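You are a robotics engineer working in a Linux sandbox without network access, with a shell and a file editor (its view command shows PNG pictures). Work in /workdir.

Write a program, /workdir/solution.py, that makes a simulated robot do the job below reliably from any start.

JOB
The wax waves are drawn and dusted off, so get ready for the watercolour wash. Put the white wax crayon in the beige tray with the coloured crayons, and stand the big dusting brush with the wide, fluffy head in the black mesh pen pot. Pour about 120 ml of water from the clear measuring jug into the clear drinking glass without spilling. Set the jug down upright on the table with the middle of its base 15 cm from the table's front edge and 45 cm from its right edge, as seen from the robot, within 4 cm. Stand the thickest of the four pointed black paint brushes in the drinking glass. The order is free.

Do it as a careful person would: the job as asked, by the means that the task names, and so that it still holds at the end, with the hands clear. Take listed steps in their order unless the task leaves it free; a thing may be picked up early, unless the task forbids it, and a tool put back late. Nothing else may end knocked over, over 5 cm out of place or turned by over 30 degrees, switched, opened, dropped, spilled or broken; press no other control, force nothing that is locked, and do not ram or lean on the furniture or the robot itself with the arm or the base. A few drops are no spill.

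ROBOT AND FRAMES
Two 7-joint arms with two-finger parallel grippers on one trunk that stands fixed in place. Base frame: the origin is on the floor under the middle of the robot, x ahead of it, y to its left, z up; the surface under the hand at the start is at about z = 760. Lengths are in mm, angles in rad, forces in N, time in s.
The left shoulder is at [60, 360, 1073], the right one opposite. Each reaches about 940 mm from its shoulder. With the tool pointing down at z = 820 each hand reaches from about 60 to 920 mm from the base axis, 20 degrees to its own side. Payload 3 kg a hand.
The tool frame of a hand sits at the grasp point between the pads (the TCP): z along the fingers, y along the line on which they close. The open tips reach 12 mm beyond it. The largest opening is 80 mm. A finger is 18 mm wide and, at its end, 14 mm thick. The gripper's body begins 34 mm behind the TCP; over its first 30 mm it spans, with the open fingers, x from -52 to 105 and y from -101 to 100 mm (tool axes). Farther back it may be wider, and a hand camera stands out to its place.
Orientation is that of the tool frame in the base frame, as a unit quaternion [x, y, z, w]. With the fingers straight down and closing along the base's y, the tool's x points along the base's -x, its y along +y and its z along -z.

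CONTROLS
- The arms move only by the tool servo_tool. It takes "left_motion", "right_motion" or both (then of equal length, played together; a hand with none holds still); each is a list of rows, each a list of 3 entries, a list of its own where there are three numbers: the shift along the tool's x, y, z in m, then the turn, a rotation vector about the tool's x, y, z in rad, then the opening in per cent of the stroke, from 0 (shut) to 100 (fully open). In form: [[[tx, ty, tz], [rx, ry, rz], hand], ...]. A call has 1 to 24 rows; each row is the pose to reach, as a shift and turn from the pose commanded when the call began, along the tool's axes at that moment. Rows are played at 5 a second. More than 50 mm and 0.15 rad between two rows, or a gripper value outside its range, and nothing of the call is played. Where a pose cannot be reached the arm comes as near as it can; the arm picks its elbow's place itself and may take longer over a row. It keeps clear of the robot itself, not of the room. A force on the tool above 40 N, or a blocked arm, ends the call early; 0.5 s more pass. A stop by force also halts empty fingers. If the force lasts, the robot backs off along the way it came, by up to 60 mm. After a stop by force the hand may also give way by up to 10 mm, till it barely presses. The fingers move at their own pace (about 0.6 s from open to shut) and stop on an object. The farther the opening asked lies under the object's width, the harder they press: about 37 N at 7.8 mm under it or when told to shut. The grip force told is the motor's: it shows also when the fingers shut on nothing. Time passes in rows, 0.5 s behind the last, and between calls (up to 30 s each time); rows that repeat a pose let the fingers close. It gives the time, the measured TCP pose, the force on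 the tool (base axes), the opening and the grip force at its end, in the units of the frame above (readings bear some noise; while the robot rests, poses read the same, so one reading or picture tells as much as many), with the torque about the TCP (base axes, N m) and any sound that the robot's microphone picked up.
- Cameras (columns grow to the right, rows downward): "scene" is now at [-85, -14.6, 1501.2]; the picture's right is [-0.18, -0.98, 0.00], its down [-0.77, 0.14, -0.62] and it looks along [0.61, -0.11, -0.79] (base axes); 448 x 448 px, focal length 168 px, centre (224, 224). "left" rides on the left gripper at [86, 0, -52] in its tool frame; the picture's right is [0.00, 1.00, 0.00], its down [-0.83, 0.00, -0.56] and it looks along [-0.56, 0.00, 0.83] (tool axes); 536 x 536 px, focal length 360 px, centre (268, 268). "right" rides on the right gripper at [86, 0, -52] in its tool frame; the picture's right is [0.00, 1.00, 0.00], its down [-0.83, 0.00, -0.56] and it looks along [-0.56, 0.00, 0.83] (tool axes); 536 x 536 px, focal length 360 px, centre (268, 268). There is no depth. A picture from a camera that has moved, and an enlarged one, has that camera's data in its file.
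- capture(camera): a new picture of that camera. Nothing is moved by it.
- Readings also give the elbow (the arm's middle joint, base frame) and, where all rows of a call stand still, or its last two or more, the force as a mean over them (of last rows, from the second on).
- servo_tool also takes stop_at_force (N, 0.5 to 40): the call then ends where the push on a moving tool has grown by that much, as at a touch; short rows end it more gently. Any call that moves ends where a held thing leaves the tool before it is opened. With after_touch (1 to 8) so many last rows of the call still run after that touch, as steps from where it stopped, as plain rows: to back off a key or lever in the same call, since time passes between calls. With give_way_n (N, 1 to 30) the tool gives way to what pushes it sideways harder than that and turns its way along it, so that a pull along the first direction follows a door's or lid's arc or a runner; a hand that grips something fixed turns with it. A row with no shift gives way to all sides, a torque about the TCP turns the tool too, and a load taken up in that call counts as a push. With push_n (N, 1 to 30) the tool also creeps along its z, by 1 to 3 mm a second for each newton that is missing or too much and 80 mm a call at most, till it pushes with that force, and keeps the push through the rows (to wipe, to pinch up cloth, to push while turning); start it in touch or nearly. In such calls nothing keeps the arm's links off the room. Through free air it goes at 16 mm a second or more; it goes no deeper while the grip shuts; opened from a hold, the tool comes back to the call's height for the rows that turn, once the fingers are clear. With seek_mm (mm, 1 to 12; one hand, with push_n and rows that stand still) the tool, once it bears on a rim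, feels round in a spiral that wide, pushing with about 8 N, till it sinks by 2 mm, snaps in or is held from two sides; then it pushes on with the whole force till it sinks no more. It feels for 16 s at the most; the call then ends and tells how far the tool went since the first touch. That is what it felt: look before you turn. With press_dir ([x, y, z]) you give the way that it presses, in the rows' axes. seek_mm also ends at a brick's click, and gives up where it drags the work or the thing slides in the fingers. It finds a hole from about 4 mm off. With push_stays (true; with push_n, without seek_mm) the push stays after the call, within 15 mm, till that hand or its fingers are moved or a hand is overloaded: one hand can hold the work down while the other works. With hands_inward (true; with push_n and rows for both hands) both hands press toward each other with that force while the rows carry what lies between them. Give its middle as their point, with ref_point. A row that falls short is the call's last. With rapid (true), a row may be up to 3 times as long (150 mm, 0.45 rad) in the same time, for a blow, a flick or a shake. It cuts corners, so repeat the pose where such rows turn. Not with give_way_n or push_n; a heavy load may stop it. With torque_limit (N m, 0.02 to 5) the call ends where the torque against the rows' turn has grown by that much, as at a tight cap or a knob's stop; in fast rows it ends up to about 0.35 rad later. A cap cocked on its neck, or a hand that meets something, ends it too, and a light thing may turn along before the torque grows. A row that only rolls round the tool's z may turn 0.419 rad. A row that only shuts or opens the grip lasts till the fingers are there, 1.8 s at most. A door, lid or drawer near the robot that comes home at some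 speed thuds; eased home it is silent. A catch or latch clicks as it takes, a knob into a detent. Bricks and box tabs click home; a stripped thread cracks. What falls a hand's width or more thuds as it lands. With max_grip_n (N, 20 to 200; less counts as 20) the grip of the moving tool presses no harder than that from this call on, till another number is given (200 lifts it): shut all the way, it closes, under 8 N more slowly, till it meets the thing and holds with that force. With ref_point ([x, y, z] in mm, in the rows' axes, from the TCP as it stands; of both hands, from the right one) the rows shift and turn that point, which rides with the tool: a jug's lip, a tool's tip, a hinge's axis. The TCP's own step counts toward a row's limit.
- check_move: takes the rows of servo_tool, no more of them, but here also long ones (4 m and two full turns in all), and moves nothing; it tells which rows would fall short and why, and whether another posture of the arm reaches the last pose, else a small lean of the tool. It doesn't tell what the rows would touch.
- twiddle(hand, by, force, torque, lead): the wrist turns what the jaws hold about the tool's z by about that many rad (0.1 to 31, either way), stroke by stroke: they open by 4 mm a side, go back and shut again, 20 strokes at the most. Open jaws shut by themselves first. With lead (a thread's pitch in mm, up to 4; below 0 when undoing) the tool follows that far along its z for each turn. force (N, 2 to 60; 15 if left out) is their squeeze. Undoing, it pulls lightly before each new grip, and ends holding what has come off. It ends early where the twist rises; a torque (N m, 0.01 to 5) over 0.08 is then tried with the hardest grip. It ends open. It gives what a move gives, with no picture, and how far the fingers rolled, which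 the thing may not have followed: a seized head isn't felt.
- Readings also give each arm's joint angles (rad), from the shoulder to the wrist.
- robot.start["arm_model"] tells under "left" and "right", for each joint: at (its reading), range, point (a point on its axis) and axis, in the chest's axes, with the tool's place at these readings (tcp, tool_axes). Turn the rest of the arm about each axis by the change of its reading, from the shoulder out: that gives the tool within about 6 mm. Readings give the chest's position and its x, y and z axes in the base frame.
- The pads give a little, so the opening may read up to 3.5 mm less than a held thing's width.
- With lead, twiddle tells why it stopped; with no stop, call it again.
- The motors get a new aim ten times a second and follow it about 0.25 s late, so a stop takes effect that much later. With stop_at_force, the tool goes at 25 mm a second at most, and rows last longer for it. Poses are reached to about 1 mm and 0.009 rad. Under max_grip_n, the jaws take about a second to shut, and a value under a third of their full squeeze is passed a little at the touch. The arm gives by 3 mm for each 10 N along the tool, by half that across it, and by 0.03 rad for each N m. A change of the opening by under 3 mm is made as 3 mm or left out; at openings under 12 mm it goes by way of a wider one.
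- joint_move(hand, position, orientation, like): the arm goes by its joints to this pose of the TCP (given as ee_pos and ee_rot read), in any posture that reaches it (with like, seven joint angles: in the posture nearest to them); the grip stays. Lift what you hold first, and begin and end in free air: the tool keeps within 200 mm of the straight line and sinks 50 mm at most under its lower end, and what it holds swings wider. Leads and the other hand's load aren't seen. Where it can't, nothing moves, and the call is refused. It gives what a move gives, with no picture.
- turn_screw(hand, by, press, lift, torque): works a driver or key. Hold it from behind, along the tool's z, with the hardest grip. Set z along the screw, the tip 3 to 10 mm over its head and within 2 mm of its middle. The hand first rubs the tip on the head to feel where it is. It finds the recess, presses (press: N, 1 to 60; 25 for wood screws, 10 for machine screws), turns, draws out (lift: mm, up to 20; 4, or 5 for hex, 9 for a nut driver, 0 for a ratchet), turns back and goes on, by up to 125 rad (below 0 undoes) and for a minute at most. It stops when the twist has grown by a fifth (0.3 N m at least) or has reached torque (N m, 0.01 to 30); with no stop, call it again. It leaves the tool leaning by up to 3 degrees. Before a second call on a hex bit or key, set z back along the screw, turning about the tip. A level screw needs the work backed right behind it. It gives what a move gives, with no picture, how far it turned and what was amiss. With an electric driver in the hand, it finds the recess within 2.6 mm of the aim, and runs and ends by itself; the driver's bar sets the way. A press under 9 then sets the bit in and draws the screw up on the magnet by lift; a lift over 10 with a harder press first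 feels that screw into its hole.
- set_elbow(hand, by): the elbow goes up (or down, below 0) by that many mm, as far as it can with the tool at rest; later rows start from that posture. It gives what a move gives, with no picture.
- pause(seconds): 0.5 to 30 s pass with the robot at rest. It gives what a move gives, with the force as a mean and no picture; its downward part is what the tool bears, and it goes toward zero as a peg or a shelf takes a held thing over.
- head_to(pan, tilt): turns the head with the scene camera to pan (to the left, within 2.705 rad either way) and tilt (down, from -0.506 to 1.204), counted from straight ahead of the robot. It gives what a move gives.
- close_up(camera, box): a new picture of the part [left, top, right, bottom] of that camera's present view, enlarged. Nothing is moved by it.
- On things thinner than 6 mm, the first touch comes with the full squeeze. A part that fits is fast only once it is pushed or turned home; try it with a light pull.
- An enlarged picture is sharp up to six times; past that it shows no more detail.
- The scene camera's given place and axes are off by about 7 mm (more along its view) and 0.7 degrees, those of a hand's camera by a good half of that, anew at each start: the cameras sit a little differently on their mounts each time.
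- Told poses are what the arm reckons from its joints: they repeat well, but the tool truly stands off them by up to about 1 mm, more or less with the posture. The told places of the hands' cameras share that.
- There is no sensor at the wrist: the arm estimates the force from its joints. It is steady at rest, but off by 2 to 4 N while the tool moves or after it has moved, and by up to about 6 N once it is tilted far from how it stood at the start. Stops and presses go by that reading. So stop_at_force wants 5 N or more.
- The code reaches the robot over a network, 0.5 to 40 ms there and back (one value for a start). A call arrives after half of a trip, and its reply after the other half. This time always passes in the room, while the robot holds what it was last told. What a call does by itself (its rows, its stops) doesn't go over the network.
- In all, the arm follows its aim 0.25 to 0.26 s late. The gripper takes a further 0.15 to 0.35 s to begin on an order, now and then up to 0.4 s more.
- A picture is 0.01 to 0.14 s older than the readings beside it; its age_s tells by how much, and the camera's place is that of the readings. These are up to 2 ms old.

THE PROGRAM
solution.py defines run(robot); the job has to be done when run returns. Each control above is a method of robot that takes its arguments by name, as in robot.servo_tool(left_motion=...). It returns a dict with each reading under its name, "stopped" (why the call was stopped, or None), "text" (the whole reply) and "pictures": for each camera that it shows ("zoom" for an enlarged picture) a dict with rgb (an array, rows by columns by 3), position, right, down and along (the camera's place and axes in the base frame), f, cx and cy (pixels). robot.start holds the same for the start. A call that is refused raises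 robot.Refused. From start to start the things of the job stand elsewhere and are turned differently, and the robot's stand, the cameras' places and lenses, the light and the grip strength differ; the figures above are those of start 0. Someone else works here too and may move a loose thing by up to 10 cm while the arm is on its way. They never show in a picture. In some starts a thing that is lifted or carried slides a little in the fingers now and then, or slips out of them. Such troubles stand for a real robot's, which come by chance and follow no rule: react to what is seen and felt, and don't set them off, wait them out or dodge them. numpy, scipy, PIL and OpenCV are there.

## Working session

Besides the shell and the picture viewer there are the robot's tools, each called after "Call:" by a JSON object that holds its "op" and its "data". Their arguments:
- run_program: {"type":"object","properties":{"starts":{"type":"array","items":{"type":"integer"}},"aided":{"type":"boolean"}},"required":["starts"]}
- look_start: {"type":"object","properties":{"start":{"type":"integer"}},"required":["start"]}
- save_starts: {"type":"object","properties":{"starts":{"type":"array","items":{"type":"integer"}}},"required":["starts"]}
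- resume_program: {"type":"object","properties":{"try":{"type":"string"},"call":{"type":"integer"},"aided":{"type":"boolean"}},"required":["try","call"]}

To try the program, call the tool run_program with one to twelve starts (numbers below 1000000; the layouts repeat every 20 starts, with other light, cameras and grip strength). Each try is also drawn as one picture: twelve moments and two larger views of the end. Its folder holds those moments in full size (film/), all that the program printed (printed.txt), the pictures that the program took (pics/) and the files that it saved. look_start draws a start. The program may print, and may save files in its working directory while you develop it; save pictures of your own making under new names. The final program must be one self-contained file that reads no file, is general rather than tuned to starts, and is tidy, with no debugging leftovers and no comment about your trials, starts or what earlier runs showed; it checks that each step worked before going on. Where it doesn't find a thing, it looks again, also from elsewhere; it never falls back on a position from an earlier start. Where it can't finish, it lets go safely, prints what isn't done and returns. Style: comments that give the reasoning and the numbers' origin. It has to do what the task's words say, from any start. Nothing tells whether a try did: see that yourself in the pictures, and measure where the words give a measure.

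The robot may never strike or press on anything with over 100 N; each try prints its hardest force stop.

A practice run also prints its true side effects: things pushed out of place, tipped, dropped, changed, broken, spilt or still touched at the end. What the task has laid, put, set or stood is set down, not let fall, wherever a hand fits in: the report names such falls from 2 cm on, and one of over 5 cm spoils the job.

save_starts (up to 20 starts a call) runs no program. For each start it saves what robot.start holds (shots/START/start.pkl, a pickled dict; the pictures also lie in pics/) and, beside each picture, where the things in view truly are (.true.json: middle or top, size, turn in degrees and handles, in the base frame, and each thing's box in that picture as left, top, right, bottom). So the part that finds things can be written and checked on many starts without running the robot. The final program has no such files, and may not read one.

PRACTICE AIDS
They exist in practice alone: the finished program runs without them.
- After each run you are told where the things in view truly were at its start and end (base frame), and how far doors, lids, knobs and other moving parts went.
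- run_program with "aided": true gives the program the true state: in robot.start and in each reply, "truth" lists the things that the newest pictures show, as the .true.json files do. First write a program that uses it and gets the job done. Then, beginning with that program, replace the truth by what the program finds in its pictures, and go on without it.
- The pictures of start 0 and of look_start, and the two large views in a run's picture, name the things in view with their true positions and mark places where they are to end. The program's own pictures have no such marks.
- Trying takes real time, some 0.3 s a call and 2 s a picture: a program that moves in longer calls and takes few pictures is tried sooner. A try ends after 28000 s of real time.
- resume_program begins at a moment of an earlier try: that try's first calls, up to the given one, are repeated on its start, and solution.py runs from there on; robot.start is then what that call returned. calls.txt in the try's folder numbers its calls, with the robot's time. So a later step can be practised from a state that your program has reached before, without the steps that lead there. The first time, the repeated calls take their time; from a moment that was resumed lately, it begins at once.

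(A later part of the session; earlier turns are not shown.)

```bash
cd /workdir; cat src/b_vision.py src/c_things.py
```

```text
# ------------------------------------------------------------------ pictures

# The grey levels over which each colourless feature sets in. The table top stays under
# about 110, steel is mostly over 120 and paper over 160.
GREYS = {"white": (70, 125), "black": (160, 90), "bare": (135, 110), "grey": (-1, 0)}


def blurred(image, sigma):
    return cv2.GaussianBlur(image, (0, 0), sigma)


class View:
    """A picture, the camera that took it, and the maps that models are scored on."""

    def __init__(self, picture, mount, robot_balls):
        self.rgb = np.asarray(picture["rgb"], np.float32)
        self.told = frame(picture["position"],
                          np.column_stack([picture[k] for k in ("right", "down", "along")]))
        self.mount = mount  # how the camera sits off its told place; shared by its views
        self.f = picture["f"]
        self.centre = np.array([picture["cx"], picture["cy"]]) - 0.5
        self.robot_balls = robot_balls
        self.clear_to = self.robot_depths()

    def robot_depths(self):
        """For each pixel, the depth at which the robot is in the way."""
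        depths = np.full(self.rgb.shape[:2], 3000, np.float32)
        for pixel, depth, radius in sorted(zip(*self.project(self.robot_balls[:, :3]), self.robot_balls[:, 3]),
                                           key=lambda ball: -ball[1]):
            if depth > 1.5 * radius:
                cv2.circle(depths, tuple(map(int, pixel)), int(1.2 * self.f * radius / depth), depth, -1)
        return depths

    def camera(self):
        return self.told @ frame(self.mount[:3]) @ turn(self.mount[3:])

    def project(self, points):
        camera = self.camera()
        local = (points - place(camera)) @ camera[:3, :3]
        return self.centre + self.f * local[..., :2] / np.maximum(local[..., 2:], 1e-3), local[..., 2]

    def sees(self, pixels, depths):
        return ((depths > 0) & (sample(self.clear_to, pixels) > depths)).astype(np.float32)

    def on_table(self, pixels):
        camera = self.camera()
        rays = np.column_stack([(pixels - self.centre) / self.f, np.ones(len(pixels))]) @ camera[:3, :3].T
        return place(camera) + rays * (TABLE - camera[2, 3]) / rays[:, 2:]

    def scale(self, point):
        """Pixels to the mm at this point."""
        return self.f / np.linalg.norm(point - place(self.told))

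    def map(self, kind, sigma=0.0):
        """A feature map, smoothed by about sigma pixels."""
        return self.smoothed(kind, max(0, int(round(2 * np.log2(max(sigma, 0.5) / 0.5)))))

    @functools.lru_cache(maxsize=72)
    def smoothed(self, kind, level):
        return blurred(self.map(kind), 0.5 * 2 ** (level / 2)) if level else self.feature(kind).astype(np.float32)

    def feature(self, kind):
        if kind == "edge":
            return edge_field(self.map("tone"))
        if kind.startswith("not "):
            return 1 - self.map(kind[4:])
        if kind == "busy":
            return np.minimum(1, np.linalg.norm(self.map("edge"), axis=-1))
        if kind == "relief":  # lighter or darker than the surroundings, whatever the exposure
            logs = 2 * np.log(self.map("tone") + 20)
            return logs - blurred(logs, 25)
        if kind == "tone":  # the root evens out grain and contrast between dark and light parts
            return 16 * np.sqrt(self.rgb.mean(-1))
        r, g, b = cv2.split(blurred(self.rgb, 0.6))
        grey = (r + g + b) / 3
        if kind in GREYS:
            return ramp(grey, *GREYS[kind]) * ramp(np.ptp([r, g, b], axis=0) / (grey + 15), 0.38, 0.26)
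        excess = {"warm": r - b, "green": g - np.maximum(r, b), "blue": b - np.maximum(r, g)}[kind]
        return ramp(excess / (grey + 15), 0.2, 0.5)  # a camera's colour cast stays under 0.2


def edge_field(tone):
    """Edge direction as (cos 2a, sin 2a), with a length that saturates at 1.

    Saturation lets the faint outline of glass count as much as black on white, and
    the doubled angle makes both flanks of a thin line add up.
    """
    smooth = blurred(tone, 0.7)
    gx, gy = (cv2.Scharr(smooth, cv2.CV_32F, dx, 1 - dx) / 32 for dx in (1, 0))
    energy = gx * gx + gy * gy
    floor = 1.0 + 12 * np.percentile(energy[::3, ::3], 35)  # well above the grain
    return np.dstack([gx * gx - gy * gy, 2 * gx * gy]) / (0.5 * energy + 0.5 * blurred(energy, 2) + floor)[..., None]


def sample(image, pixels):
    """The image at a 2-D array of pixel positions; 0 outside."""
    return cv2.remap(image, np.clip(pixels, -9, 9999).astype(np.float32), None, cv2.INTER_LINEAR)


def table_grid(low, high, step, height=0.0):
    xs, ys = (np.arange(a, b, step) for a, b in zip(low, high))
    return np.dstack([*np.meshgrid(xs, ys, indexing="ij"), np.full((len(xs), len(ys)), TABLE + height)])


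# ------------------------------------------------------------------ models and their fit

@dataclass
class Part:
    """Points of a thing that show one feature: an edge, a colour or a contrast."""
    kind: str
    points: np.ndarray
    tangents: np.ndarray = None  # of an edge
    spin: int = None             # of a round body: its axis, about which the points turn to the camera
    weight: float = 1.0
    cover: float = 1.0           # the mean over the points that makes a perfect match
    signs: np.ndarray = 1.0      # of a contrast: +1 at the lighter points, -1 at the darker ones


def ring(radius, height, weight=1.0, count=48):
    angles = np.arange(count) * 2 * np.pi / count
    radii = radius(angles) if callable(radius) else np.full(count, radius)
    points = heading(angles) * radii[:, None] + Z * height
    return Part("edge", points, unit(np.roll(points, 1, 0) - np.roll(points, -1, 0)), weight=weight)


def lines(ends, spacing=5.0, weight=1.0):
    runs = [balls_along(a, b, spacing)[:, :3] for a, b in ends]
    return Part("edge", np.vstack(runs), np.vstack([np.tile(unit(r[-1] - r[0]), (len(r), 1)) for r in runs]),
                weight=weight)


def flanks(profile, start, end, axis=X, weight=0.5):
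    """The two outlines of a round body; the profile lists places on the axis with their radii."""
    along = np.linspace(start, end, 12)
    radii = np.interp(along, *np.transpose(profile))
    return [Part("edge", np.outer(along, axis) + np.outer(radii, side * Y), np.tile(axis, (12, 1)),
                 int(axis.argmax()), weight) for side in (1, -1)]


def patch(kind, xs, ys=(0,), height=0.0, weight=1.0):
    return Part(kind, np.array([[x, y, height] for x in xs for y in ys], float), weight=weight)


def contrast(light, dark, ys, height):
    """So many places along a stick are at least a third lighter than as many others."""
    return replace(patch("relief", (*light, *dark), ys, height), cover=0.15, signs=np.repeat([1, -1], len(dark) * len(ys)))


def response(view, kind, points, tangents, sigma):
    """How well the view shows the feature at each point, and whether it sees the point."""
    pixels, depths = view.project(points)
    seen = view.sees(pixels, depths)
    if not seen.any():
        return seen, seen
    value = sample(view.map(kind, sigma), pixels)
    if kind == "edge":
        u, v = np.moveaxis(unit(view.project(points + tangents)[0] - pixels), -1, 0)
        value = value[..., 0] * (v * v - u * u) - value[..., 1] * 2 * u * v
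    return value * seen, seen


def mean_of_seen(part, total, count):
    """What is out of sight scores between a match and a miss."""
    doubt = 0.3 * np.maximum(1 - count, 0)
    return (total + doubt * part.cover * (0.2 if part.kind == "edge" else 0.4)) / (count + doubt)


def joint_score(parts, means):
    """A geometric mean, so that one strong part cannot stand in for a missing one."""
    logs = [part.weight * np.log(np.clip(mean / part.cover, 0, 1) + (0.08 if part.kind == "edge" else 0.03))
            for part, mean in zip(parts, means)]
    return np.exp(sum(logs) / sum(part.weight for part in parts))


def facing(poses, axis, view):
    """The poses, spun about their x (0) or z (2) till y lies across the view; and how far it is side-on."""
    spun, along = poses.copy(), poses[:, :3, axis]
    aside = np.cross(unit(place(view.told) - place(poses)), along)
    spun[:, :3, 1] = unit(aside)
    spun[:, :3, 2 - axis] = np.cross(along, unit(aside))
    return spun, ramp(np.linalg.norm(aside, axis=-1), 0.2, 0.3)


def part_score(part, views, poses, blur):
    total = count = 0
    for view in views:
        spun, side_on = (poses, 1.0) if part.spin is None else facing(poses, part.spin, view)
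        points = carried(spun, part.points)
        tangents = None if part.tangents is None else part.tangents @ np.swapaxes(spun[:, :3, :3], 1, 2)
        value, seen = response(view, part.kind, points, tangents, blur * view.scale(points[0, 0]))
        if part.kind == "relief":  # half a contrast tells nothing
            side_on = side_on * seen.min(1)
        total, count = total + (value * part.signs).mean(1) * side_on, count + seen.mean(1) * side_on
    return mean_of_seen(part, total, count)


def score(parts, views, poses, blur=0.6):
    return np.concatenate([joint_score(parts, [part_score(part, views, batch, blur) for part in parts])
                           for batch in np.array_split(poses, 1 + len(poses) // 500)])


def in_sight(parts, view, pose):
    """The parts of which the view sees at least half, without those that tell what lies beside the thing."""
    return [part for part in parts if not part.kind.startswith("not ")
            and view.sees(*view.project(carried(pose, part.points)[None])).mean() >= 0.5]


def fit(parts, views, pose, shifts, turns, pivot=None, blurs=(2.0, 1.2, 0.6)):
    """The best pose near a guess, and its score, by the cross-entropy method.

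    shifts and turns tell how far the guess may be off along and about the pivot's axes.
    """
    pivot = frame(place(pose)) if pivot is None else pivot
    spread = np.array([*shifts, *turns], float)
    free = np.flatnonzero(spread)
    count = 12 * len(free) ** 2

    def poses_for(steps):
        full = np.zeros((len(steps), 6))
        full[:, free] = steps * spread[free]
        moves = np.tile(np.eye(4), (len(steps), 1, 1))
        moves[:, :3, :3], moves[:, :3, 3] = Rotation.from_rotvec(full[:, 3:]).as_matrix(), full[:, :3]
        return pivot @ moves @ inverse(pivot) @ pose

    rng = np.random.default_rng(0)
    mean, covariance = np.zeros(len(free)), np.eye(len(free))
    for blur in np.repeat(blurs, max(3, len(free) - 1)):
        steps = rng.multivariate_normal(mean, covariance, count)
        merit = np.log(score(parts, views, poses_for(steps), blur)) - 0.01 * (steps ** 2).sum(1)
        best = steps[np.argsort(-merit)[:count // 6]]
        covariance = 0.2 * covariance + 0.8 * (best - mean).T @ (best - mean) / len(best)
        mean = best.mean(0)
    found = poses_for(mean[None])
    return found[0], float(score(parts, views, found)[0])


def sweep(thing, views, low, high, others, count):
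    """Likely poses of a thing that rests on the table, from trying every place and turn."""
    step, pad = 3.0, 42  # the pad, in cells, is half the length of the longest thing
    low, high = np.asarray(low, float), np.asarray(high, float)
    layers = {}

    def layer(part, height, tangent=None):
        """The mean of the views on a level plane."""
        key = part.kind, 4 * round(height / 4), tangent
        if key not in layers:
            grid = table_grid(low - pad * step, high + pad * step, step, key[1])
            middle = grid[len(grid) // 2].mean(0)
            pairs = [response(view, part.kind, grid, None if tangent is None else heading(tangent),
                              (1 if tangent is None else 2) * view.scale(middle)) for view in views]
            layers[key] = mean_of_seen(part, *np.sum(pairs, 0, np.float32))
        return layers[key]

    def shifted(image, point):
        i, j = np.round(point[:2] / step).astype(int) + pad
        return image[i:i + image.shape[0] - 2 * pad, j:j + image.shape[1] - 2 * pad]

    def part_map(part, pose):
        points = carried(pose, part.points) - Z * TABLE
        if part.kind != "edge":
            shares = np.full(len(points), part.signs / len(points), np.float32)
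            return sum(share * shifted(layer(part, p[2]), p) for p, share in zip(points, shares))
        tangents = part.tangents @ pose[:3, :3].T
        angles = 2 * np.arctan2(tangents[:, 1], tangents[:, 0]).astype(np.float32)
        return sum(np.cos(a) * shifted(layer(part, p[2], 0.0), p) + np.sin(a) * shifted(layer(part, p[2], 45 * DEG), p)
                   for p, a in zip(points, angles)) / len(points)

    parts = [part for part in thing.parts if part.spin != 2]  # upright flanks lie in no level plane
    yaws = np.arange(thing.yaw_steps) * 2 * np.pi / thing.yaw_steps
    best = which = 0
    for index, yaw in enumerate(yaws):
        scores = joint_score(parts, [part_map(part, thing.resting(0, 0, yaw)) for part in parts])
        best, which = np.maximum(best, scores), np.where(scores > best, index, which)
    poses = []
    while len(poses) < count and best.max() > 0:
        i, j = np.unravel_index(best.argmax(), best.shape)
        cv2.circle(best, (int(j), int(i)), 4, 0, -1)
        pose = thing.resting(low[0] + i * step, low[1] + j * step, yaws[which[i, j]])
        if not any(thing.coincides(pose, other) for other in others):
            poses.append(pose)
    return poses


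def settle(thing, views, pose):
    """Refine the place and turn of a thing that rests on the table."""
    return fit(thing.parts, views, pose, (3, 3, 0), (0, 0, 0 if thing.yaw_steps == 1 else np.pi / thing.yaw_steps))


def search(thing, views, low, high, others):
    """The best match for a thing in a part of the table that no other thing explains, and its score."""
    matches = [settle(thing, views, pose) for pose in sweep(thing, views, low, high, others, 8)]
    return max(matches, key=lambda match: match[1], default=(None, 0.0))


# ------------------------------------------------------------------ the things

@dataclass(eq=False)
class Thing:
    """A vessel has its origin under its base; a stick at its middle, with x toward its head."""
    name: str
    parts: list
    balls: np.ndarray        # its bulk, to keep clear of
    yaw_steps: int           # turns to try in a search; 1 for a round thing
    least_score: float       # a match under this is something else
    rest: np.ndarray = field(default_factory=frame)  # how it lies on the table
    profile: tuple = ()      # places along its axis, with the radius there (inside, of a cup)
    pose: np.ndarray = None  # where it was last seen

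    def resting(self, x, y, yaw):
        return frame([x, y, TABLE]) @ turn(yaw * Z) @ self.rest

    def height(self):
        """Of its top over the table, as it stands now."""
        return (balls_at(self.pose, self.balls) @ [0, 0, 1, 1]).max() - TABLE

    def distance(self, point):
        """Of its middle from a point, as seen from above."""
        return np.linalg.norm((place(self.pose) - point)[:2])

    def shift(self, pose_a, pose_b):
        """How far any part of it moves from one pose to the other."""
        return np.linalg.norm(carried(pose_a, self.balls[:, :3]) - carried(pose_b, self.balls[:, :3]), axis=1).max()

    def radius(self, along):
        return np.interp(along, *np.transpose(self.profile))

    def coincides(self, pose, other):
        """Whether most of this thing, at that pose, would lie in the other's place."""
        taken = cv2.convexHull(balls_at(other.pose, other.balls)[:, :2].astype(np.float32))
        points = balls_at(pose, self.balls)[::1 + len(self.balls) // 24, :2]
        return np.mean([cv2.pointPolygonTest(taken, tuple(map(float, p)), True) > -8 for p in points]) > 0.5


def wall_balls(base_radius, rim_radius, height):
    return np.array([[*(heading(a) * (np.interp(z, [0, height], [base_radius, rim_radius]) - 4) + Z * z), 5]
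                     for z in np.linspace(5, height - 4, int(height / 12)) for a in np.arange(0, 360, 12) * DEG])


def stick(name, profile, parts, yaw_steps, least_score, rest):
    along = np.arange(profile[0][0], profile[-1][0], 5.0)
    balls = np.column_stack([np.outer(along, X), np.interp(along, *np.transpose(profile))])
    return Thing(name, [replace(part, spin=0) for part in parts], balls, yaw_steps, least_score, rest, profile)


def across(profile, places, weight=1.0):
    """Short edges across the top of a stick, where its colour changes."""
    radii = np.interp(places, *np.transpose(profile))
    return lines([([s, -0.6 * r, 0.8 * r], [s, 0.6 * r, 0.8 * r]) for s, r in zip(places, radii)], 2.0, weight)


def make_glass():
    parts = [ring(38.7, 91.5, 1.5), ring(33, 12), *flanks([(0, 35.5), (92, 39.5)], 15, 85, Z, 0.3)]
    return Thing("glass", parts, wall_balls(36, 40, 92), 1, 0.45, profile=((12, 33), (92, 37)))


def make_pot():
    parts = [ring(40.5, 97, 1.5), ring(37.5, 97), ring(39, 3), *flanks([(0, 39.5), (98, 39.5)], 15, 85, Z, 0.3),
             Part("black", ring(39, 97).points, weight=0.5), patch("black", (-20, 0, 20), (-20, 0, 20), 4, 0.5)]
    return Thing("pen pot", parts, wall_balls(40, 41, 98), 1, 0.58, profile=((4, 38), (98, 37.5)))


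JUG_LIP = np.array([-72.0, 0, 145])  # the jug's x points to its handle


def make_jug():
    def rim(angles):
        return np.interp(np.abs(angles - np.pi), np.array([0, 6, 20, 32]) * DEG, [71, 69.5, 61.5, 59])

    handle = lines([([63, y, 136], [92, y, 136]) for y in (-11, 11)] + [([100, -8, 122], [100, 8, 122])])
    parts = [ring(rim, 144.5, 3, 72), handle, *flanks([(0, 51), (145, 59.5)], 15, 125, Z, 0.4)]
    balls = np.vstack([wall_balls(51, 60, 145), balls_along([65, 0, 132], [92, 0, 130], 13),
                       balls_along([93, 0, 125], [93, 0, 38], 13), [[-65, 0, 139, 8]]])
    return Thing("jug", parts, balls, 60, 0.45)


def make_tray():
    corners = [[74 * a, 51.5 * b, 18] for a, b in ((1, 1), (1, -1), (-1, -1), (-1, 1))]
    body = (-14, -7, 0, 7, 14)  # the coloured crayons lie side by side in the half toward -x
    sides = list(zip(corners, corners[1:] + corners[:1]))
    parts = [*(lines([ends], 8.0, 0.7) for ends in sides),
             patch("green", (-18,), body, 8, 0.2), patch("blue", (-29.5,), body, 8, 0.2),
             patch("warm", (-41, -52.5, -64), body, 8), patch("not black", (10, 35, 60), (-30, 0, 30), 2, 0.5)]
    balls = np.vstack([*(balls_along(*np.subtract(ends, drop * Z), 2, 5) for ends in sides for drop in (2, 10)),
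                       *(balls_along([x, -42, 6], [x, 42, 6], 4.5, 7) for x in np.linspace(-18, -64, 5))])
    return Thing("tray", parts, balls, 72, 0.68)


def make_crayon():
    """White on white paper: it is known by the two black bands on its wrapper."""
    profile = ((-44, 4.2), (33, 4.2), (44, 1.5))
    top = (-2.4, -0.8, 0.8, 2.4)
    back, front = (-35, -33, -28, -26), (14, 16, 21, 23)
    parts = [contrast((-42, -41, -40, -39), back, top, 3), contrast((-22, -21, -20, -19), back, top, 3),
             contrast((7, 8, 9, 10), front, top, 3), contrast((28, 30, 32, 34), front, top, 3),
             patch("white", (-41, -20, -12, 2, 9, 30, 34), (-2, 2), 3, 2), patch("grey", range(-40, 41, 5), (0,), 3, 2),
             *(patch("not busy", range(-40, 41, 10), (side,), -3) for side in (-16, 16)),
             *flanks(profile, -42, 34), across(profile, [-36, -29, 12.5, 19.5])]
    return stick("white crayon", profile, parts, 60, 0.83, frame(Z * 7))


def make_duster():
    profile = ((-100, 3.2), (-50, 7.3), (-20, 9.6), (0, 10), (24, 8.4), (60, 7), (90, 17), (102, 6))
    parts = [patch("warm", (67, 74), (-4, 4), 4), patch("warm", (82, 90), (-10, 0, 10)),
             patch("white", (36, 42, 48, 54), (-2, 2), 5), patch("black", range(-90, 20, 10), weight=1.5),
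             *flanks(profile, -95, 20), *flanks(profile, 26, 85), across(profile, [24, 60], 0.3)]
    return stick("dusting brush", profile, parts, 90, 0.76, frame(Z * 10) @ turn(-3 * DEG * Y))


def make_paint_brush():
    """Only the thickest of the pointed brushes fills this outline: 12 mm wide, with a 34 mm head."""
    profile = ((-116, 2), (-50, 4.8), (-10, 5.9), (35, 5.5), (78, 4.3), (92, 5.9), (114, 0.5))
    parts = [patch("warm", (83, 93, 104)), patch("warm", (89, 96), (-3.5, 3.5)),
             patch("white", (47, 55, 63, 71), (0,), 4), patch("black", range(-90, 30, 10), weight=1.5),
             patch("not warm", (80, 90, 100), (-11, 11)),
             *flanks(profile, -105, 28), *flanks(profile, 36, 98), across(profile, [35, 78], 0.3)]
    return stick("thick paint brush", profile, parts, 120, 0.78, frame(Z * 6))
```

```bash
cd /workdir; cat dev/debug.py dev/x3.py dev/x4.py dev/ev.py; cat dev/ed.py
```

```text
# ---- DEV ONLY
import pickle as _pk, time as _tm, os as _os, traceback as _tb
_N=[0]; _T0=_tm.time(); _B=[]
def _log(*a):
    with open('log.txt','a') as f: print(f'[{_tm.time()-_T0:.0f}|{_B[0].left.readings["t"] if _B else 0:.0f}]',*a,file=f)
def _ps(p): return 'None' if p is None else f'({p[0,3]:.1f},{p[1,3]:.1f},{p[2,3]:.1f} y{azimuth(p[:3,0])/DEG:.0f} t{np.arccos(np.clip(abs(p[2,2]),0,1))/DEG:.0f})'
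def _wrap(owner,name,after):
    g=globals(); f=g[name] if owner is None else getattr(owner,name)
    def w(*a,**k):
        r=f(*a,**k)
        try: after(r,*a,**k)
        except Exception as e: _log('debug error',name,repr(e))
        return r
    g.__setitem__(name,w) if owner is None else setattr(owner,name,w)
def _look(v,hand,*a):
    v.n=_N[0]; _N[0]+=1
    _pk.dump(dict(rgb=v.rgb.astype('u1'),told=v.told,mount=v.mount.copy(),f=v.f,centre=v.centre,clear_to=v.clear_to.astype('f2'),robot_balls=v.robot_balls,own=hand.pose(),own_held=hand.held,cam=hand.name,n=v.n,other=hand.other.pose(),held=hand.other.held,poses={t.name:t.pose for t in _B[0].things}),open(f'v{v.n:03d}.pkl','wb'))
_wrap(Hand,'look',_look)
_wrap(Bench,'__init__',lambda r,s,robot:_B.append(s))
_F=[]
_wrap(None,'fit',lambda r,parts,views,*a,**k:_F.append(r))
_wrap(Bench,'search_table',lambda r,s,t:_log('table',t.name,r,_ps(t.pose),np.sort([f[1] for f in _F[-8:]])[::-1][:3].round(2)))
_wrap(Bench,'survey',lambda r,s:_log('survey',len(s.overview),_ps(s.corner)))
_wrap(Bench,'spot',lambda r,s,t,vs:_log('spot',t.name,[v.n for v in vs],r,_ps(t.pose),f'same {_F[-9][1]:.2f} other',round(max([f[1] for f in _F[-8:] if apart(f[0],_F[-9][0])[0]>12]+[0]),2)))
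_wrap(Job,'measure_hold',lambda r,s,h,v,*a,**k:_log('hold',s.thing.name,v.n,r,f'{_F[-1][1]:.2f}',(rotation_of(h.held@inverse(h.held0))/DEG).round(1),place(h.held@inverse(h.held0)).round(1),_ps(h.pose()@h.held)))
def _take(r,s,h,g): tool,held=g.tool,g.held; h.held0=held; _log('took',s.thing.name,h.name,_ps(tool),'at',place(inverse(held)).round(0),'width',h.width,h.readings[h.name+'_finger_force'])
_wrap(Job,'take',_take)
_wrap(Bench,'go_to_best',lambda r,s,h,c,p:_log('best',h.name,r,None if r is None else (round(float(c[r]),1),int((c<c[r]).sum())),int(np.isfinite(c).sum()),_ps(h.pose()),h.joints().round(1)))
_wrap(Hand,'feel_toward',lambda r,h,g,*a:r and _log('felt',h.name,round(r,1),_ps(h.pose()),h.readings[h.name+'_ft_force']))
_wrap(Hand,'can_follow',lambda r,h,p,*a:r or _log('cannot',h.name,_ps(p[-1])))
_wrap(None,'water_level',lambda r,g,b,v:_log('level',v.n,r,r and round(volume_at(g,r-2))))
_wrap(JugJob,'calm_level',lambda r,s,h,x:_log('calm',x,r))
_wrap(BrushJob,'seen_standing',lambda r,s,v:_log('standing',v.n,r,round(max(f[1] for f in _F[-6:]),2),_ps(s.thing.pose)))
_wrap(Trouble,'__init__',lambda r,s,m:_log('TROUBLE',m))
_wrap(CrayonJob,'measure_hold',lambda r,s,h,v,*a,**k:_log('hold crayon',_N[0]-1,(rotation_of(h.held@inverse(h.held0))/DEG).round(1),place(h.held@inverse(h.held0)).round(1)))
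for _c in (StickJob,Job): _wrap(_c,'just_moved',lambda r,s,h:_log('just_moved',s.thing.name,_N[0]-1,r))
_cf=Bench.confirm
def _confirm(t,v,p):
    r=_cf(t,v,p); _log('confirm',t.name,v.n,r,len(p),round(_F[-1][1],2),_ps(t.pose)); return r
Bench.confirm=staticmethod(_confirm)
_run=run
def run(robot):
    try: _run(robot)
    except Exception as e: _log('CRASH',_tb.format_exc()); print('CRASH',repr(e))
    import resource; _log('end',resource.getrusage(0).ru_maxrss//1024,'MB',round(_tm.process_time()))

def _which(robot):
    for k in range(20):
        s=_pk.load(open(f'/workdir/shots/{k}/start.pkl','rb'))
        if np.allclose(s['left_ee_pos'],robot.start['left_ee_pos'],atol=1.5) and np.allclose(s['right_ee_pos'],robot.start['right_ee_pos'],atol=1.5): return k
def _inject_slips(names,rng,lo=.3,hi=1.):
    f=Hand.follow; todo=list(names)
    def follow(h,poses,**o):
        if h.load is not None and h.load.name in todo and len(poses)>18:
            todo.remove(h.load.name); r=int(len(poses)*rng.uniform(lo,hi)); f(h,poses[:r])
            _log('INJECT slip',h.load.name,_ps(h.pose()@h.held)); h.asked_opening=h.width+14; f(h,[h.pose()]*5); h.asked_opening=0
            return f(h,[h.pose()]*6) and f(h,poses[r:])
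        return f(h,poses,**o)
    Hand.follow=follow
def _inject_shift(names,rng):
    t=Job.take; todo=list(names)
    def take(j,h,g):
        if j.thing.name in todo:
            todo.remove(j.thing.name); s=rng.choice([-1,1])*rng.uniform(25,50); d=frame(j.thing.pose[:3,0]*[1,1,0]*s)
            _log('INJECT shift',j.thing.name,s); j.thing.pose=d@j.thing.pose; g=replace(g,tool=d@g.tool)
        return t(j,h,g)
    Job.take=take
def _x(robot):
    k=_which(robot); rng=np.random.default_rng(k+_SEED); b=Bench(robot); look_round(b,3)
    c,d,j,p=CrayonJob(b,b.crayon,b.tray),DusterJob(b,b.duster,b.pot),JugJob(b),PaintBrushJob(b,b.brush,b.glass); j.poured=120
    jobs=_scenario(k,rng,robot,b,c,d,j,p)
    again=[x for x in jobs if not carry_out(robot,x)]; print('undone',[x.title for x in again if not carry_out(robot,x)])
    for h in (b.left,b.right): attempt(robot,lambda:b.park(h),2)
_run=_x
_SEED=0
def _scenario(k,rng,robot,b,c,d,j,p):
    S=[b.crayon.name,b.duster.name,b.brush.name]
    if k in (3,13):
        attempt(robot,lambda:print('shift',j.bring_within_reach()),2); _inject_shift(S,rng); return [j,c,d,p]
    if k==9:
        for x in (d,p,c): attempt(robot,lambda:print('reloc',x.bring_within_reach()),2); carry_out(robot,x)
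        return []
    _inject_slips(S,rng); return [c,d,p]
"""offline helpers"""
import glob,pickle,sys,time,os
src=''.join(open(f).read() for f in sorted(glob.glob('/workdir/src/[a-z]_*.py')))
open('/tmp/all.py','w').write(src); exec(compile(src,'/tmp/all.py','exec'))
np.set_printoptions(precision=2,suppress=True,linewidth=170)
def L(f): return pickle.load(open(f,'rb'))
def tool(st,h): return frame(st[h+'_ee_pos'],Rotation.from_quat(st[h+'_ee_rot']).as_matrix())
def camof(d):
    for h in SIDE:
        if np.linalg.norm(place(tool(d['state'],h)@CAMERA)-d['position'])<10: return h
    return 'scene'
def mkview(d,mounts):
    st=d['state']; cam=camof(d)
    balls=np.vstack([balls_at(tool(st,h),finger_balls(st[h+'_opening']) if h==cam else hand_balls(st[h+'_opening'])) for h in SIDE])
    v=View(d,mounts[cam],balls); v.cam=cam; v.truth=d.get('truth'); v.state=st; return v
NAMES={'glass':'brush glass','pen pot':'pen pot','jug':'measuring jug','tray':'crayon tray','white crayon':'white wax crayon','dusting brush':'soft dusting brush','thick paint brush':'thick paint brush'}
def truepose(th,truth):
    t=truth[NAMES[th.name]]; c=np.array(t.get('centre',t.get('top'))); a=t['yaw']*DEG
    if th.name=='jug': c=c-14.5*heading(a)
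    return th.resting(c[0],c[1],a)
def allthings(): return [make_glass(),make_duster(),make_tray(),make_pot(),make_paint_brush(),make_crayon(),make_jug()]
def draw(v,items,sc=1):
    im=cv2.resize((255*(v.rgb/255)**.75*(.6+.4*(v.clear_to>2000)[...,None])).astype('u1')[:,:,::-1],None,fx=sc,fy=sc,interpolation=cv2.INTER_CUBIC)
    for parts,pose in items:
        for p in parts:
            P=carried(pose if p.spin is None else facing(pose[None],p.spin,v)[0][0],p.points)
            for u in v.project(P)[0]:
                if abs(u).max()<3000: cv2.circle(im,tuple(int(round(x)) for x in (u+.5)*sc-.5),1,(0,255,0) if p.kind=='edge' else (255,0,255),-1)
    return im
def mont(ims,cols,size=None,out='/tmp/m.png'):
    if size: ims=[cv2.resize(i,(size,size),interpolation=cv2.INTER_AREA) for i in ims]
    ims=list(ims)
    while len(ims)%cols: ims.append(ims[0]*0)
    cv2.imwrite(out,np.vstack([np.hstack(ims[i:i+cols]) for i in range(0,len(ims),cols)]))
def newmounts(): return {k:np.zeros(6) for k in ('left','right','scene')}
SURV=sorted(glob.glob('/workdir/runs/00[78]_*'))
def V(run,n):
    d=L(glob.glob(f'/workdir/runs/*{run}/v{n:03d}.pkl')[-1]) if not os.path.isdir(str(run)) else L(f'{run}/v{n:03d}.pkl')
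    v=View.__new__(View); v.__dict__.update(d); v.rgb=v.rgb.astype('f4'); v.clear_to=v.clear_to.astype('f4'); v.maps={}; return v
def TH(name): return {t.name:t for t in allthings()}[name]
def parts_report(th,views,pose,blur=.6): return ' '.join(f'{p.kind}{part_score(p,views,pose[None],blur)[0]:.2f}' for p in th.parts)+f' = {score(th.parts,views,pose[None],blur)[0]:.2f}'
def share_seen(parts, views, pose):
    points = carried(pose, np.vstack([part.points for part in parts]))[None]
    return max(float(view.sees(*view.project(points)).mean()) for view in views)
def jobs_in_order(b): return [CrayonJob(b,b.crayon,b.tray),DusterJob(b,b.duster,b.pot),JugJob(b),PaintBrushJob(b,b.brush,b.glass)]
def survey_of(run):
    "the first survey's views with the calibrated mounts, and the true crayon pose"
    import re
    d=glob.glob(f'/workdir/runs/*{run}')[-1]; vs=[V(run,n) for n in range(7)]; mounts={}
    for n in range(7,40):
        w=V(run,n); mounts[w.cam]=w.mount
        if len(mounts)==2: break
    for v in vs: v.mount=mounts[v.cam]; v.clear_to=v.robot_depths()
    x,y=map(float,re.search(r'survey \d+ \(([-\d.]+),([-\d.]+)',open(d+'/log.txt').read()).groups())
    corner=frame([round((x-20)/50)*50+20,round(y/50)*50,760])
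    return vs,corner,TH('white crayon').resting(corner[0,3]+466,corner[1,3]+805,93*DEG)
RUNS=[f'013_start{s}' for s in (62,64,74,75,91)]+[f'019_start{s}' for s in (101,103,105,106,107,108,109,116)]
def sub(f,a,b):
    p='/workdir/src/'+f; s=open(p).read(); assert s.count(a)==1,(f,s.count(a),a[:70]); open(p,'w').write(s.replace(a,b))
def between(f,a,b,new):
    p='/workdir/src/'+f; s=open(p).read(); assert s.count(a)==1,(f,s.count(a),a[:70]); i=s.index(a); j=s.index(b,i+1) if b else len(s); open(p,'w').write(s[:i]+new+s[j:])
```

```bash
cd /workdir/runs; ls 022_start7 | head -20; for s in 7 11; do echo == $s; cat 022_start$s/printed.txt | head -30; grep -v '^\[[0-9|]*\] table' 022_start$s/log.txt | cut -c1-170 | head -90; done
```

```text
calls.txt
film
film.png
log.txt
pics
printed.txt
solution.py
v000.pkl
v001.pkl
v002.pkl
v003.pkl
v004.pkl
v005.pkl
v006.pkl
v007.pkl
v008.pkl
v009.pkl
v010.pkl
v011.pkl
v012.pkl
== 7
Trouble: the white crayon slipped out of the fingers.
Trouble: the dusting brush slipped out of the fingers.
Trouble: no hand can get at the dusting brush.
Trouble: the dusting brush did not stay in the pen pot.
Trouble: the dusting brush did not stay in the pen pot.
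Trouble: the dusting brush could not be lined up.
Trouble: there is no free place for the dusting brush.
Trouble: there is no free place for the dusting brush.
Trouble: there is no free place for the dusting brush.
Trouble: the dusting brush slipped out of the fingers.
Trouble: no hand can get at the thick paint brush.
Trouble: the thick paint brush slipped out of the fingers.
Trouble: the thick paint brush slipped out of the fingers.
Trouble: the dusting brush is nowhere to be seen.
undone ['stand the dusting brush in the pen pot']
[43|26] survey 7 (271.7,-647.6,760.0 y0 t0)
[156|64] best left 16 (0.6, 0) 60 (736.9,150.5,860.5 y95 t15) [ 0.2  0.8  0.2  1.4 -0.5  1.1 -0.9]
[158|64] spot white crayon [7] True (735.4,153.8,767.0 y94 t0) same 0.98 other 0.8
[175|76] felt left 4.5 (736.2,148.0,777.6 y94 t15) [-1.3, 0.8, 2.5]
[178|76] just_moved white crayon 8 False
[187|81] took white crayon left (735.8,148.6,779.1 y94 t15) at [-5.  0. 12.] width 7.2 38.2
[199|87] INJECT slip white crayon (523.0,225.3,879.0 y125 t1)
[206|91] TROUBLE the white crayon slipped out of the fingers
[214|96] best left 482 (5.4, 0) 8 (543.4,200.2,861.2 y142 t25) [ 0.2  0.4  0.2  2.  -0.2  1.1 -0.1]
[221|102] best right 49 (3.5, 0) 18 (362.2,47.7,1042.1 y-120 t21) [ 0.1 -0.3  0.8  2.5  0.5  0.5 -0.5]
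[223|102] spot glass [10] True (443.7,84.6,760.0 y0 t0) same 0.57 other 0.41
[223|102] spot pen pot [10] True (527.0,432.3,760.0 y0 t0) same 1.04 other 0
[225|102] spot white crayon [11] True (606.0,261.1,767.0 y110 t0) same 0.47 other 0.84
[239|112] best left 16 (0.6, 0) 32 (608.5,255.8,859.8 y110 t15) [ 0.   0.4  0.2  2.1 -0.4  0.9 -0.7]
[246|117] best right 120 (2.1, 0) 27 (369.7,59.6,1162.1 y-120 t6) [-0.  -0.3  0.8  2.1  0.3  1.2 -0.3]
[248|117] spot glass [12] True (443.5,83.5,760.0 y0 t0) same 0.56 other 0.31
[248|117] spot pen pot [12] True (527.1,432.1,760.0 y0 t0) same 1.02 other 0
[250|117] spot white crayon [13] True (607.6,261.7,767.0 y112 t0) same 0.95 other 0.73
[273|129] just_moved white crayon 14 False
[298|133] took white crayon left (609.5,256.8,779.1 y112 t15) at [-5. -0. 12.] width 7.4 38.3
[316|140] best left 3 (0.4, 0) 9 (468.7,242.1,857.2 y133 t15) [ 0.1  0.2  0.2  2.5 -0.2  0.8 -0.3]
[323|143] best right 43 (3.1, 0) 50 (240.1,141.4,975.0 y-150 t24) [-0.3 -0.4  1.6  2.5  0.4  0.4  0.5]
[325|143] spot tray [16] True (467.0,274.9,760.0 y-99 t0) same 0.95 other 0.72
[327|143] hold crayon 17 [-0. -0. -0.] [-0.  0.  0.]
[345|152] spot tray [18] True (466.3,274.6,760.0 y-99 t0) same 0.84 other 0.61
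[361|160] spot tray [19, 20] True (465.9,275.3,760.0 y-98 t0) same 0.94 other 0.58
[362|160] spot white crayon [19] True (464.6,247.7,767.0 y133 t0) same 0.95 other 0.79
[379|172] best left 55 (2.0, 0) 4 (299.7,82.1,855.8 y76 t25) [ 0.4  0.1  0.6  2.6 -0.5  0.8 -0.4]
[386|177] best right 57 (0.3, 0) 58 (490.1,-89.1,1096.2 y-75 t6) [ 0.4 -0.2  0.1  2.2  0.1  1.1 -1.4]
[388|177] spot glass [21] True (443.8,83.4,760.0 y0 t0) same 0.68 other 0.32
[390|177] spot dusting brush [22] True (296.6,120.7,770.0 y-84 t3) same 0.82 other 0.5
[405|187] just_moved dusting brush 23 False
[412|190] took dusting brush left (300.0,81.1,775.9 y79 t25) at [40. -0.  4.] width 14.2 37.4
[432|200] INJECT slip dusting brush (475.5,406.9,975.5 y-164 t64)
[438|204] TROUBLE the dusting brush slipped out of the fingers
[448|212] best left None None 0 (461.6,402.1,1012.8 y8 t36) [ 0.1  0.  -0.2  2.2 -0.1  1.6 -3.1]
[459|220] best right None None 0 (400.9,-560.2,1151.3 y-180 t0) [-0.3 -0.5 -0.2  2.4 -0.1  1.3 -0.4]
[460|220] best left None None 0 (400.5,560.1,1150.0 y180 t0) [-0.4 -0.5 -0.1  2.4 -0.1  1.3 -0.5]
[460|220] best right None None 0 (400.9,-560.2,1151.3 y-180 t0) [-0.3 -0.5 -0.2  2.4 -0.1  1.3 -0.4]
[465|224] best left 48 (0.1, 0) 243 (497.3,405.9,1031.4 y180 t29) [-0.2  0.   0.1  2.1 -0.   1.5 -0.1]
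[466|224] spot dusting brush [24] True (497.6,458.7,770.0 y164 t3) same 0.17 other 0.82
[466|224] TROUBLE no hand can get at the dusting brush
[474|230] best left 54 (-1.8, 0) 127 (526.5,324.1,1130.0 y-90 t4) [-0.2 -0.3  0.3  2.2  0.2  1.2  1.5]
[475|230] spot pen pot [25] True (528.2,432.3,760.0 y0 t0) same 0.83 other 0.4
[476|230] standing 25 False 0.38 (497.6,458.7,770.0 y164 t3)
[487|239] best left 12 (-2.6, 0) 127 (580.5,526.4,1131.0 y60 t4) [-0.1 -0.1 -0.2  2.  -0.1  1.2 -2.4]
[489|239] spot pen pot [26] True (529.9,436.6,760.0 y0 t0) same 0.77 other 0.37
[489|239] standing 26 False 0.38 (497.6,458.7,770.0 y164 t3)
[498|246] best left 42 (-2.6, 0) 127 (433.2,377.7,1131.6 y-150 t4) [-0.3 -0.6  0.2  2.4  0.1  1.3  0.3]
[499|246] spot pen pot [27] True (527.0,433.6,760.0 y0 t0) same 0.73 other 0.43
[499|246] standing 27 False 0.38 (497.6,458.7,770.0 y164 t3)
[504|250] best left 56 (0.1, 0) 247 (516.8,470.2,1031.1 y-150 t29) [-0.4  0.1  0.1  2.   0.1  1.5  0.2]
[506|250] spot dusting brush [28] True (482.8,441.7,770.0 y172 t3) same 0.78 other 0.71
[506|250] TROUBLE the dusting brush did not stay in the pen pot
[519|260] best left 0 (-2.3, 0) 127 (633.8,433.6,1131.0 y0 t4) [-0.3  0.   0.2  1.9  0.   1.1 -3.3]
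[521|260] spot pen pot [29] True (530.8,434.3,760.0 y0 t0) same 0.82 other 0.37
[521|260] standing 29 False 0.38 (482.8,441.7,770.0 y172 t3)
[528|265] best left 18 (-2.8, 0) 127 (527.9,542.1,1131.2 y90 t4) [-0.6 -0.2  0.2  2.1 -0.   1.2 -1.9]
[529|265] spot pen pot [30] True (528.9,436.7,760.0 y0 t0) same 0.76 other 0.41
[530|265] standing 30 False 0.38 (482.8,441.7,770.0 y172 t3)
[540|272] best left 48 (-2.6, 0) 127 (473.1,340.3,1131.4 y-120 t4) [-0.8 -0.6  0.7  2.3  0.4  1.3  0.8]
[542|272] spot pen pot [31] True (527.2,432.9,760.0 y0 t0) same 0.86 other 0.45
[542|272] standing 31 False 0.38 (482.8,441.7,770.0 y172 t3)
[547|276] best left 64 (0.1, 0) 245 (493.1,460.3,1030.2 y-120 t29) [-0.9 -0.   0.5  2.2  0.3  1.4  0.6]
[549|276] spot dusting brush [32] True (485.6,457.2,770.0 y166 t3) same 0.82 other 0.66
[549|276] TROUBLE the dusting brush did not stay in the pen pot
[558|282] best left 133 (6.2, 0) 1 (438.4,469.5,856.2 y148 t15) [-0.6  0.   0.4  2.8  0.8  0.2 -1.6]
[569|289] best right 54 (0.5, 0) 14 (526.5,253.6,1097.6 y-90 t6) [ 0.7  0.8  0.5  0.9 -0.3  1.4 -0.6]
[571|289] spot pen pot [33] False (527.2,432.9,760.0 y0 t0) same 0.26 other 0.33
[572|289] spot dusting brush [34] True (433.2,434.6,770.0 y168 t3) same 0.19 other 0.83
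[584|299] best left 40 (0.1, 0) 254 (546.7,423.1,1031.9 y150 t29) [-0.7  0.2  0.7  2.  -0.3  1.5 -0.4]
[586|299] spot pen pot [35] False (527.2,432.9,760.0 y0 t0) same 0.23 other 0.38
[594|306] best left 2 (-0.3, 0) 121 (620.5,458.3,1010.8 y15 t1) [-1.1  0.2  1.   2.1 -0.2  1.  -2.9]
[595|306] spot pen pot [36] False (527.2,432.9,760.0 y0 t0) same 0.30 other 0.33
[596|306] spot pen pot [35, 36] False (527.2,432.9,760.0 y0 t0) same 0.22 other 0.26
[649|344] survey 7 (271.7,-647.6,760.0 y0 t0)
[662|353] best left 48 (0.1, 0) 245 (521.2,404.7,1030.7 y180 t29) [-0.3  0.1  0.3  2.  -0.1  1.5 -0.1]
[664|353] spot pen pot [44] False (498.4,403.9,760.0 y0 t0) same 0.35 other 0.35
[673|362] best left 2 (-0.5, 0) 112 (591.9,428.5,1011.9 y15 t1) [-0.4  0.   0.3  2.2 -0.   0.9 -3. ]
[674|362] spot pen pot [45] False (498.4,403.9,760.0 y0 t0) same 0.23 other 0.38
[675|362] spot pen pot [44, 45] False (498.4,403.9,760.0 y0 t0) same 0.23 other 0.25
[691|376] best left 55 (3.9, 0) 4 (394.4,443.7,856.3 y-29 t25) [-0.7 -0.1  0.5  2.9  1.6  0.3  1. ]
[699|382] best right 54 (0.5, 0) 14 (527.1,254.7,1097.5 y-90 t6) [ 0.7  0.8  0.4  0.9 -0.2  1.4 -0.6]
[700|382] spot pen pot [46] False (527.2,432.9,760.0 y0 t0) same 0.26 other 0.31
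[702|382] spot dusting brush [47] True (431.5,436.8,770.0 y169 t3) same 0.86 other 0.57
[715|392] just_moved dusting brush 48 False
[725|397] took dusting brush left (392.6,444.8,775.9 y-28 t25) at [40.  0.  4.] width 14.0 37.8
[728|397] cannot left (478.7,432.9,1023.3 y-0 t40)
[730|397] cannot left (478.7,432.9,1023.3 y-0 t40)
[812|430] best left 12 (2.6, 0) 11 (478.7,433.1,1023.3 y-1 t40) [-0.2  0.1  0.1  2.  -0.1  1.7 -3.3]
== 11
Trouble: the white crayon slipped out of the fingers.
Trouble: the dusting brush slipped out of the fingers.
Trouble: the dusting brush slipped out of the fingers.
Trouble: the left arm was stopped: stopped in row 1 (left hand): the force on the tool passed its limit at 40 N (the readings are from after the stop); the commanded pose is now the measured one.
Trouble: the thick paint brush slipped out of the fingers.
undone []
[46|26] survey 7 (370.1,-748.7,760.0 y-0 t0)
[154|63] best left 104 (2.6, 0) 17 (834.9,63.7,860.1 y-85 t35) [0.2 1.1 0.1 0.9 0.6 1.  1.6]
[156|63] spot white crayon [7] True (835.0,55.5,767.0 y93 t0) same 0.97 other 0.82
[171|74] felt left 4.7 (835.0,62.2,778.8 y-86 t35) [-3.3, -0.4, 2.1]
[174|75] just_moved white crayon 8 False
[184|80] took white crayon left (834.5,62.7,780.2 y-87 t35) at [ 7. -0. 13.] width 7.3 40.8
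[192|84] INJECT slip white crayon (779.0,84.6,881.4 y85 t2)
[198|88] TROUBLE the white crayon slipped out of the fingers
[206|93] best left 40 (0.7, 0) 61 (779.2,86.1,858.6 y-95 t15) [ 0.3  0.9 -0.   1.2  0.4  1.   1.6]
[208|93] spot white crayon [10] True (777.8,85.6,767.0 y85 t0) same 0.90 other 0.7
[232|105] just_moved white crayon 11 False
[248|109] took white crayon left (777.9,86.8,779.1 y-95 t15) at [ 1. -0. 12.] width 7.3 40.9
[267|119] best left 2 (0.5, 0) 9 (440.1,265.4,856.9 y-143 t15) [0.2 0.1 0.  2.6 0.3 0.7 0.6]
[282|124] best right 55 (3.6, 0) 55 (440.4,28.5,974.6 y-90 t24) [ 0.4  0.   0.4  2.4  0.6  0.5 -1.3]
[284|124] spot tray [13] True (437.0,291.1,760.0 y-90 t0) same 0.89 other 0.5
[287|124] hold crayon 14 [-0. -0.  0.] [1.7 0.  0.5]
[309|133] spot tray [15] False (437.0,291.1,760.0 y-90 t0) same 0.58 other 0.55
[325|141] spot tray [16, 17] True (437.3,292.6,760.0 y-91 t0) same 0.88 other 0.45
[325|141] spot white crayon [16] True (436.8,262.5,767.0 y37 t0) same 0.92 other 0.8
[341|152] best left 162 (3.3, 0) 3 (394.4,27.2,856.8 y-90 t25) [0.5 0.2 0.3 2.5 1.2 0.3 1.3]
[347|156] best right 45 (0.1, 0) 81 (357.5,-153.5,1099.9 y-135 t6) [ 0.  -0.8  0.5  2.6  0.4  1.1 -0.5]
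[349|156] spot glass [18] True (479.2,-29.8,760.0 y0 t0) same 0.60 other 0.27
[351|156] spot dusting brush [19] True (393.6,-21.1,770.0 y88 t3) same 0.82 other 0.5
[366|165] just_moved dusting brush 20 False
[373|169] took dusting brush left (395.5,28.4,775.9 y-92 t25) at [50. -0.  3.] width 13.3 41.1
[401|183] INJECT slip dusting brush (517.3,183.3,945.4 y-67 t35)
[407|186] TROUBLE the dusting brush slipped out of the fingers
[421|196] best left 54 (0.6, 0) 13 (533.6,146.0,855.8 y113 t25) [ 0.4  0.4  0.1  2.1 -0.4  1.1 -0.4]
[429|202] best right 132 (3.6, 0) 34 (676.2,-56.7,1159.9 y-60 t6) [ 0.1  0.5  0.4  1.2 -0.1  1.5 -1.6]
[430|202] spot glass [21] True (480.3,-32.1,760.0 y0 t0) same 0.59 other 0.33
[430|202] spot pen pot [21] True (639.8,312.0,760.0 y0 t0) same 1.02 other 0.43
[432|202] spot dusting brush [22] True (474.6,195.8,770.0 y-170 t3) same 0.10 other 0.86
[452|216] best left 167 (9.3, 0) 2 (426.9,183.7,856.4 y10 t25) [ 0.2  0.1  0.2  2.7 -1.6  0.2 -1.1]
[458|220] best right 48 (1.3, 0) 56 (471.5,-15.2,1099.2 y-120 t6) [ 0.  -0.1  0.6  2.1  0.1  1.  -0.4]
[459|220] spot glass [23] True (481.8,-28.8,760.0 y0 t0) same 0.62 other 0.18
[460|220] spot pen pot [23] True (639.2,314.8,760.0 y0 t0) same 1.01 other 0.32
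[462|220] spot dusting brush [24] True (475.1,195.4,770.0 y-170 t3) same 0.80 other 0.5
[475|231] just_moved dusting brush 25 False
[482|234] took dusting brush left (427.0,183.4,775.9 y10 t25) at [50. -0.  3.] width 13.2 40.7
[486|236] TROUBLE the dusting brush slipped out of the fingers
[499|246] best left 57 (7.7, 0) 5 (436.0,185.5,855.9 y10 t25) [ 0.2  0.1  0.2  2.7 -1.6  0.2 -1.1]
[506|250] best right 48 (1.3, 0) 54 (473.0,-12.6,1099.5 y-120 t6) [ 0.1 -0.1  0.6  2.1  0.1  1.  -0.4]
[508|250] spot glass [26] True (481.7,-28.7,760.0 y0 t0) same 0.56 other 0.22
[508|250] spot pen pot [26] True (638.4,314.7,760.0 y0 t0) same 1.00 other 0.31
[510|250] spot dusting brush [27] True (475.0,205.0,770.0 y-174 t3) same 0.82 other 0.57
[520|257] best left None None 0 (436.0,185.3,856.0 y10 t25) [ 0.2  0.1  0.2  2.7 -1.6  0.2 -1.1]
[532|265] best right None None 0 (399.8,-559.7,1150.2 y-180 t0) [-0.5 -0.5 -0.   2.4 -0.   1.3 -0.5]
[545|272] best left 444 (7.5, 0) 13 (523.2,209.8,854.9 y-174 t15) [0.1 0.3 0.2 2.3 0.  0.8 0.4]
[552|277] best right 57 (1.6, 0) 49 (608.9,-30.7,1097.7 y-75 t6) [ 0.2  0.3  0.4  1.7 -0.   1.2 -1.3]
[554|277] spot glass [28] True (482.1,-32.6,760.0 y0 t0) same 0.55 other 0.26
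[554|277] spot pen pot [28] True (639.0,313.1,760.0 y0 t0) same 1.00 other 0.34
[556|277] spot dusting brush [29] True (476.1,205.1,770.0 y-173 t3) same 0.76 other 0.53
[569|287] just_moved dusting brush 30 False
[575|291] took dusting brush left (522.8,210.7,775.1 y-173 t15) at [-47.   0.   8.] width 15.0 41.4
[589|299] best left 127 (2.8, 0) 9 (598.5,173.7,890.6 y-113 t15) [0.1 0.3 0.2 2.1 0.3 0.7 1.2]
[603|308] TROUBLE the left arm was stopped: stopped in row 1 (left hand): the force on the tool passed its limit at 40 N (the readings are from after the stop); the comma
[625|326] best left 54 (0.6, 0) 15 (564.4,93.6,855.0 y67 t25) [ 0.3  0.5  0.3  2.  -0.8  0.9 -0.8]
[634|332] best right 63 (4.6, 0) 30 (687.1,13.4,1098.7 y-45 t6) [ 0.3  0.7  0.4  1.1 -0.1  1.5 -1.8]
[636|332] spot glass [31] True (479.9,-31.7,760.0 y0 t0) same 0.70 other 0.33
[636|332] spot pen pot [31] True (640.5,312.1,760.0 y0 t0) same 0.99 other 0.38
[638|332] spot dusting brush [32] True (578.9,130.3,770.0 y-113 t3) same 0.83 other 0.58
[650|342] just_moved dusting brush 33 False
[658|346] took dusting brush left (563.4,93.7,775.9 y67 t25) at [40. -0.  4.] width 14.2 41.1
[680|359] best left 12 (1.1, 0) 14 (592.3,311.6,1023.1 y-0 t40) [-0.3  0.5  0.5  1.5 -0.1  1.9 -2.9]
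[688|363] best right 32 (3.0, 0) 31 (488.8,75.9,1096.0 y-120 t26) [ 0.4 -0.   0.4  2.2  0.2  0.6 -0.4]
[689|363] spot pen pot [34] True (639.4,315.0,760.0 y0 t0) same 0.87 other 0.29
[689|363] hold dusting brush 34 True 0.94 [ 0.  -0.5 -0. ] [0.5 0.  1.5] (602.8,311.6,983.3 y-180 t68)
[712|376] felt left 2.3 (613.9,314.8,896.0 y0 t39) [-2.4, 1.0, -0.5]
[714|376] spot pen pot [35] True (639.5,315.0,760.0 y0 t0) same 0.80 other 0.28
[725|382] spot pen pot [36] True (639.6,315.4,760.0 y0 t0) same 0.77 other 0.3
[725|382] standing 36 True 0.7 (620.7,315.8,847.5 y178 t56)
[760|403] best left 36 (0.0, 0) 14 (671.1,124.0,857.0 y-90 t25) [ 0.3  0.6 -0.   1.9  0.7  0.7  1.3]
[767|408] best right 48 (1.8, 0) 46 (471.0,-13.5,1096.4 y-120 t5) [ 0.3 -0.1  0.4  2.1  0.1  1.  -0.4]
[769|408] spot glass [37] True (483.0,-29.4,760.0 y0 t0) same 0.57 other 0.21
[769|408] spot pen pot [37] True (638.1,315.0,760.0 y0 t0) same 0.66 other 0.44
[771|408] spot thick paint brush [38] True (669.0,98.9,766.0 y-90 t0) same 0.91 other 0.65
[787|418] just_moved thick paint brush 39 False
[796|422] took thick paint brush left (668.8,123.5,775.9 y-90 t25) at [-25.  -0.  10.] width 9.6 41.2
[796|422] best left None None 0 (668.4,123.5,790.8 y-90 t25) [ 0.3  0.7 -0.   1.8  0.8  0.6  1.2]
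[813|429] TROUBLE the thick paint brush slipped out of the fingers
[822|434] best left 36 (0.0, 0) 13 (668.1,123.6,855.4 y-90 t25) [ 0.4  0.6 -0.   1.9  0.7  0.7  1.3]
[829|439] best right 48 (1.9, 0) 45 (471.4,-12.0,1098.3 y-120 t6) [ 0.3 -0.1  0.4  2.1  0.1  1.  -0.4]
[831|439] spot glass [40] True (481.7,-29.5,760.0 y0 t0) same 0.55 other 0.21
[831|439] spot pen pot [40] False (638.1,315.0,760.0 y0 t0) same 0.58 other 0.44
[834|439] spot thick paint brush [41] True (668.7,104.4,766.0 y-89 t0) same 0.89 other 0.56
[847|448] best left 64 (0.1, 0) 243 (648.3,334.8,1031.8 y-120 t29) [ 0.1  0.3 -0.2  1.7  0.5  1.4  0.8]
[848|448] spot pen pot [42] True (641.5,316.2,760.0 y0 t0) same 0.71 other 0.3
[858|453] best left 36 (0.0, 0) 11 (667.5,128.8,855.2 y-89 t25) [ 0.3  0.6 -0.   1.9  0.7  0.7  1.3]
[866|458] best right 45 (2.1, 0) 46 (434.7,17.2,1098.6 y-135 t6) [ 0.2 -0.1  0.5  2.2  0.1  1.  -0.1]
[867|458] spot glass [43] True (481.5,-28.8,760.0 y0 t0) same 0.60 other 0.26
```

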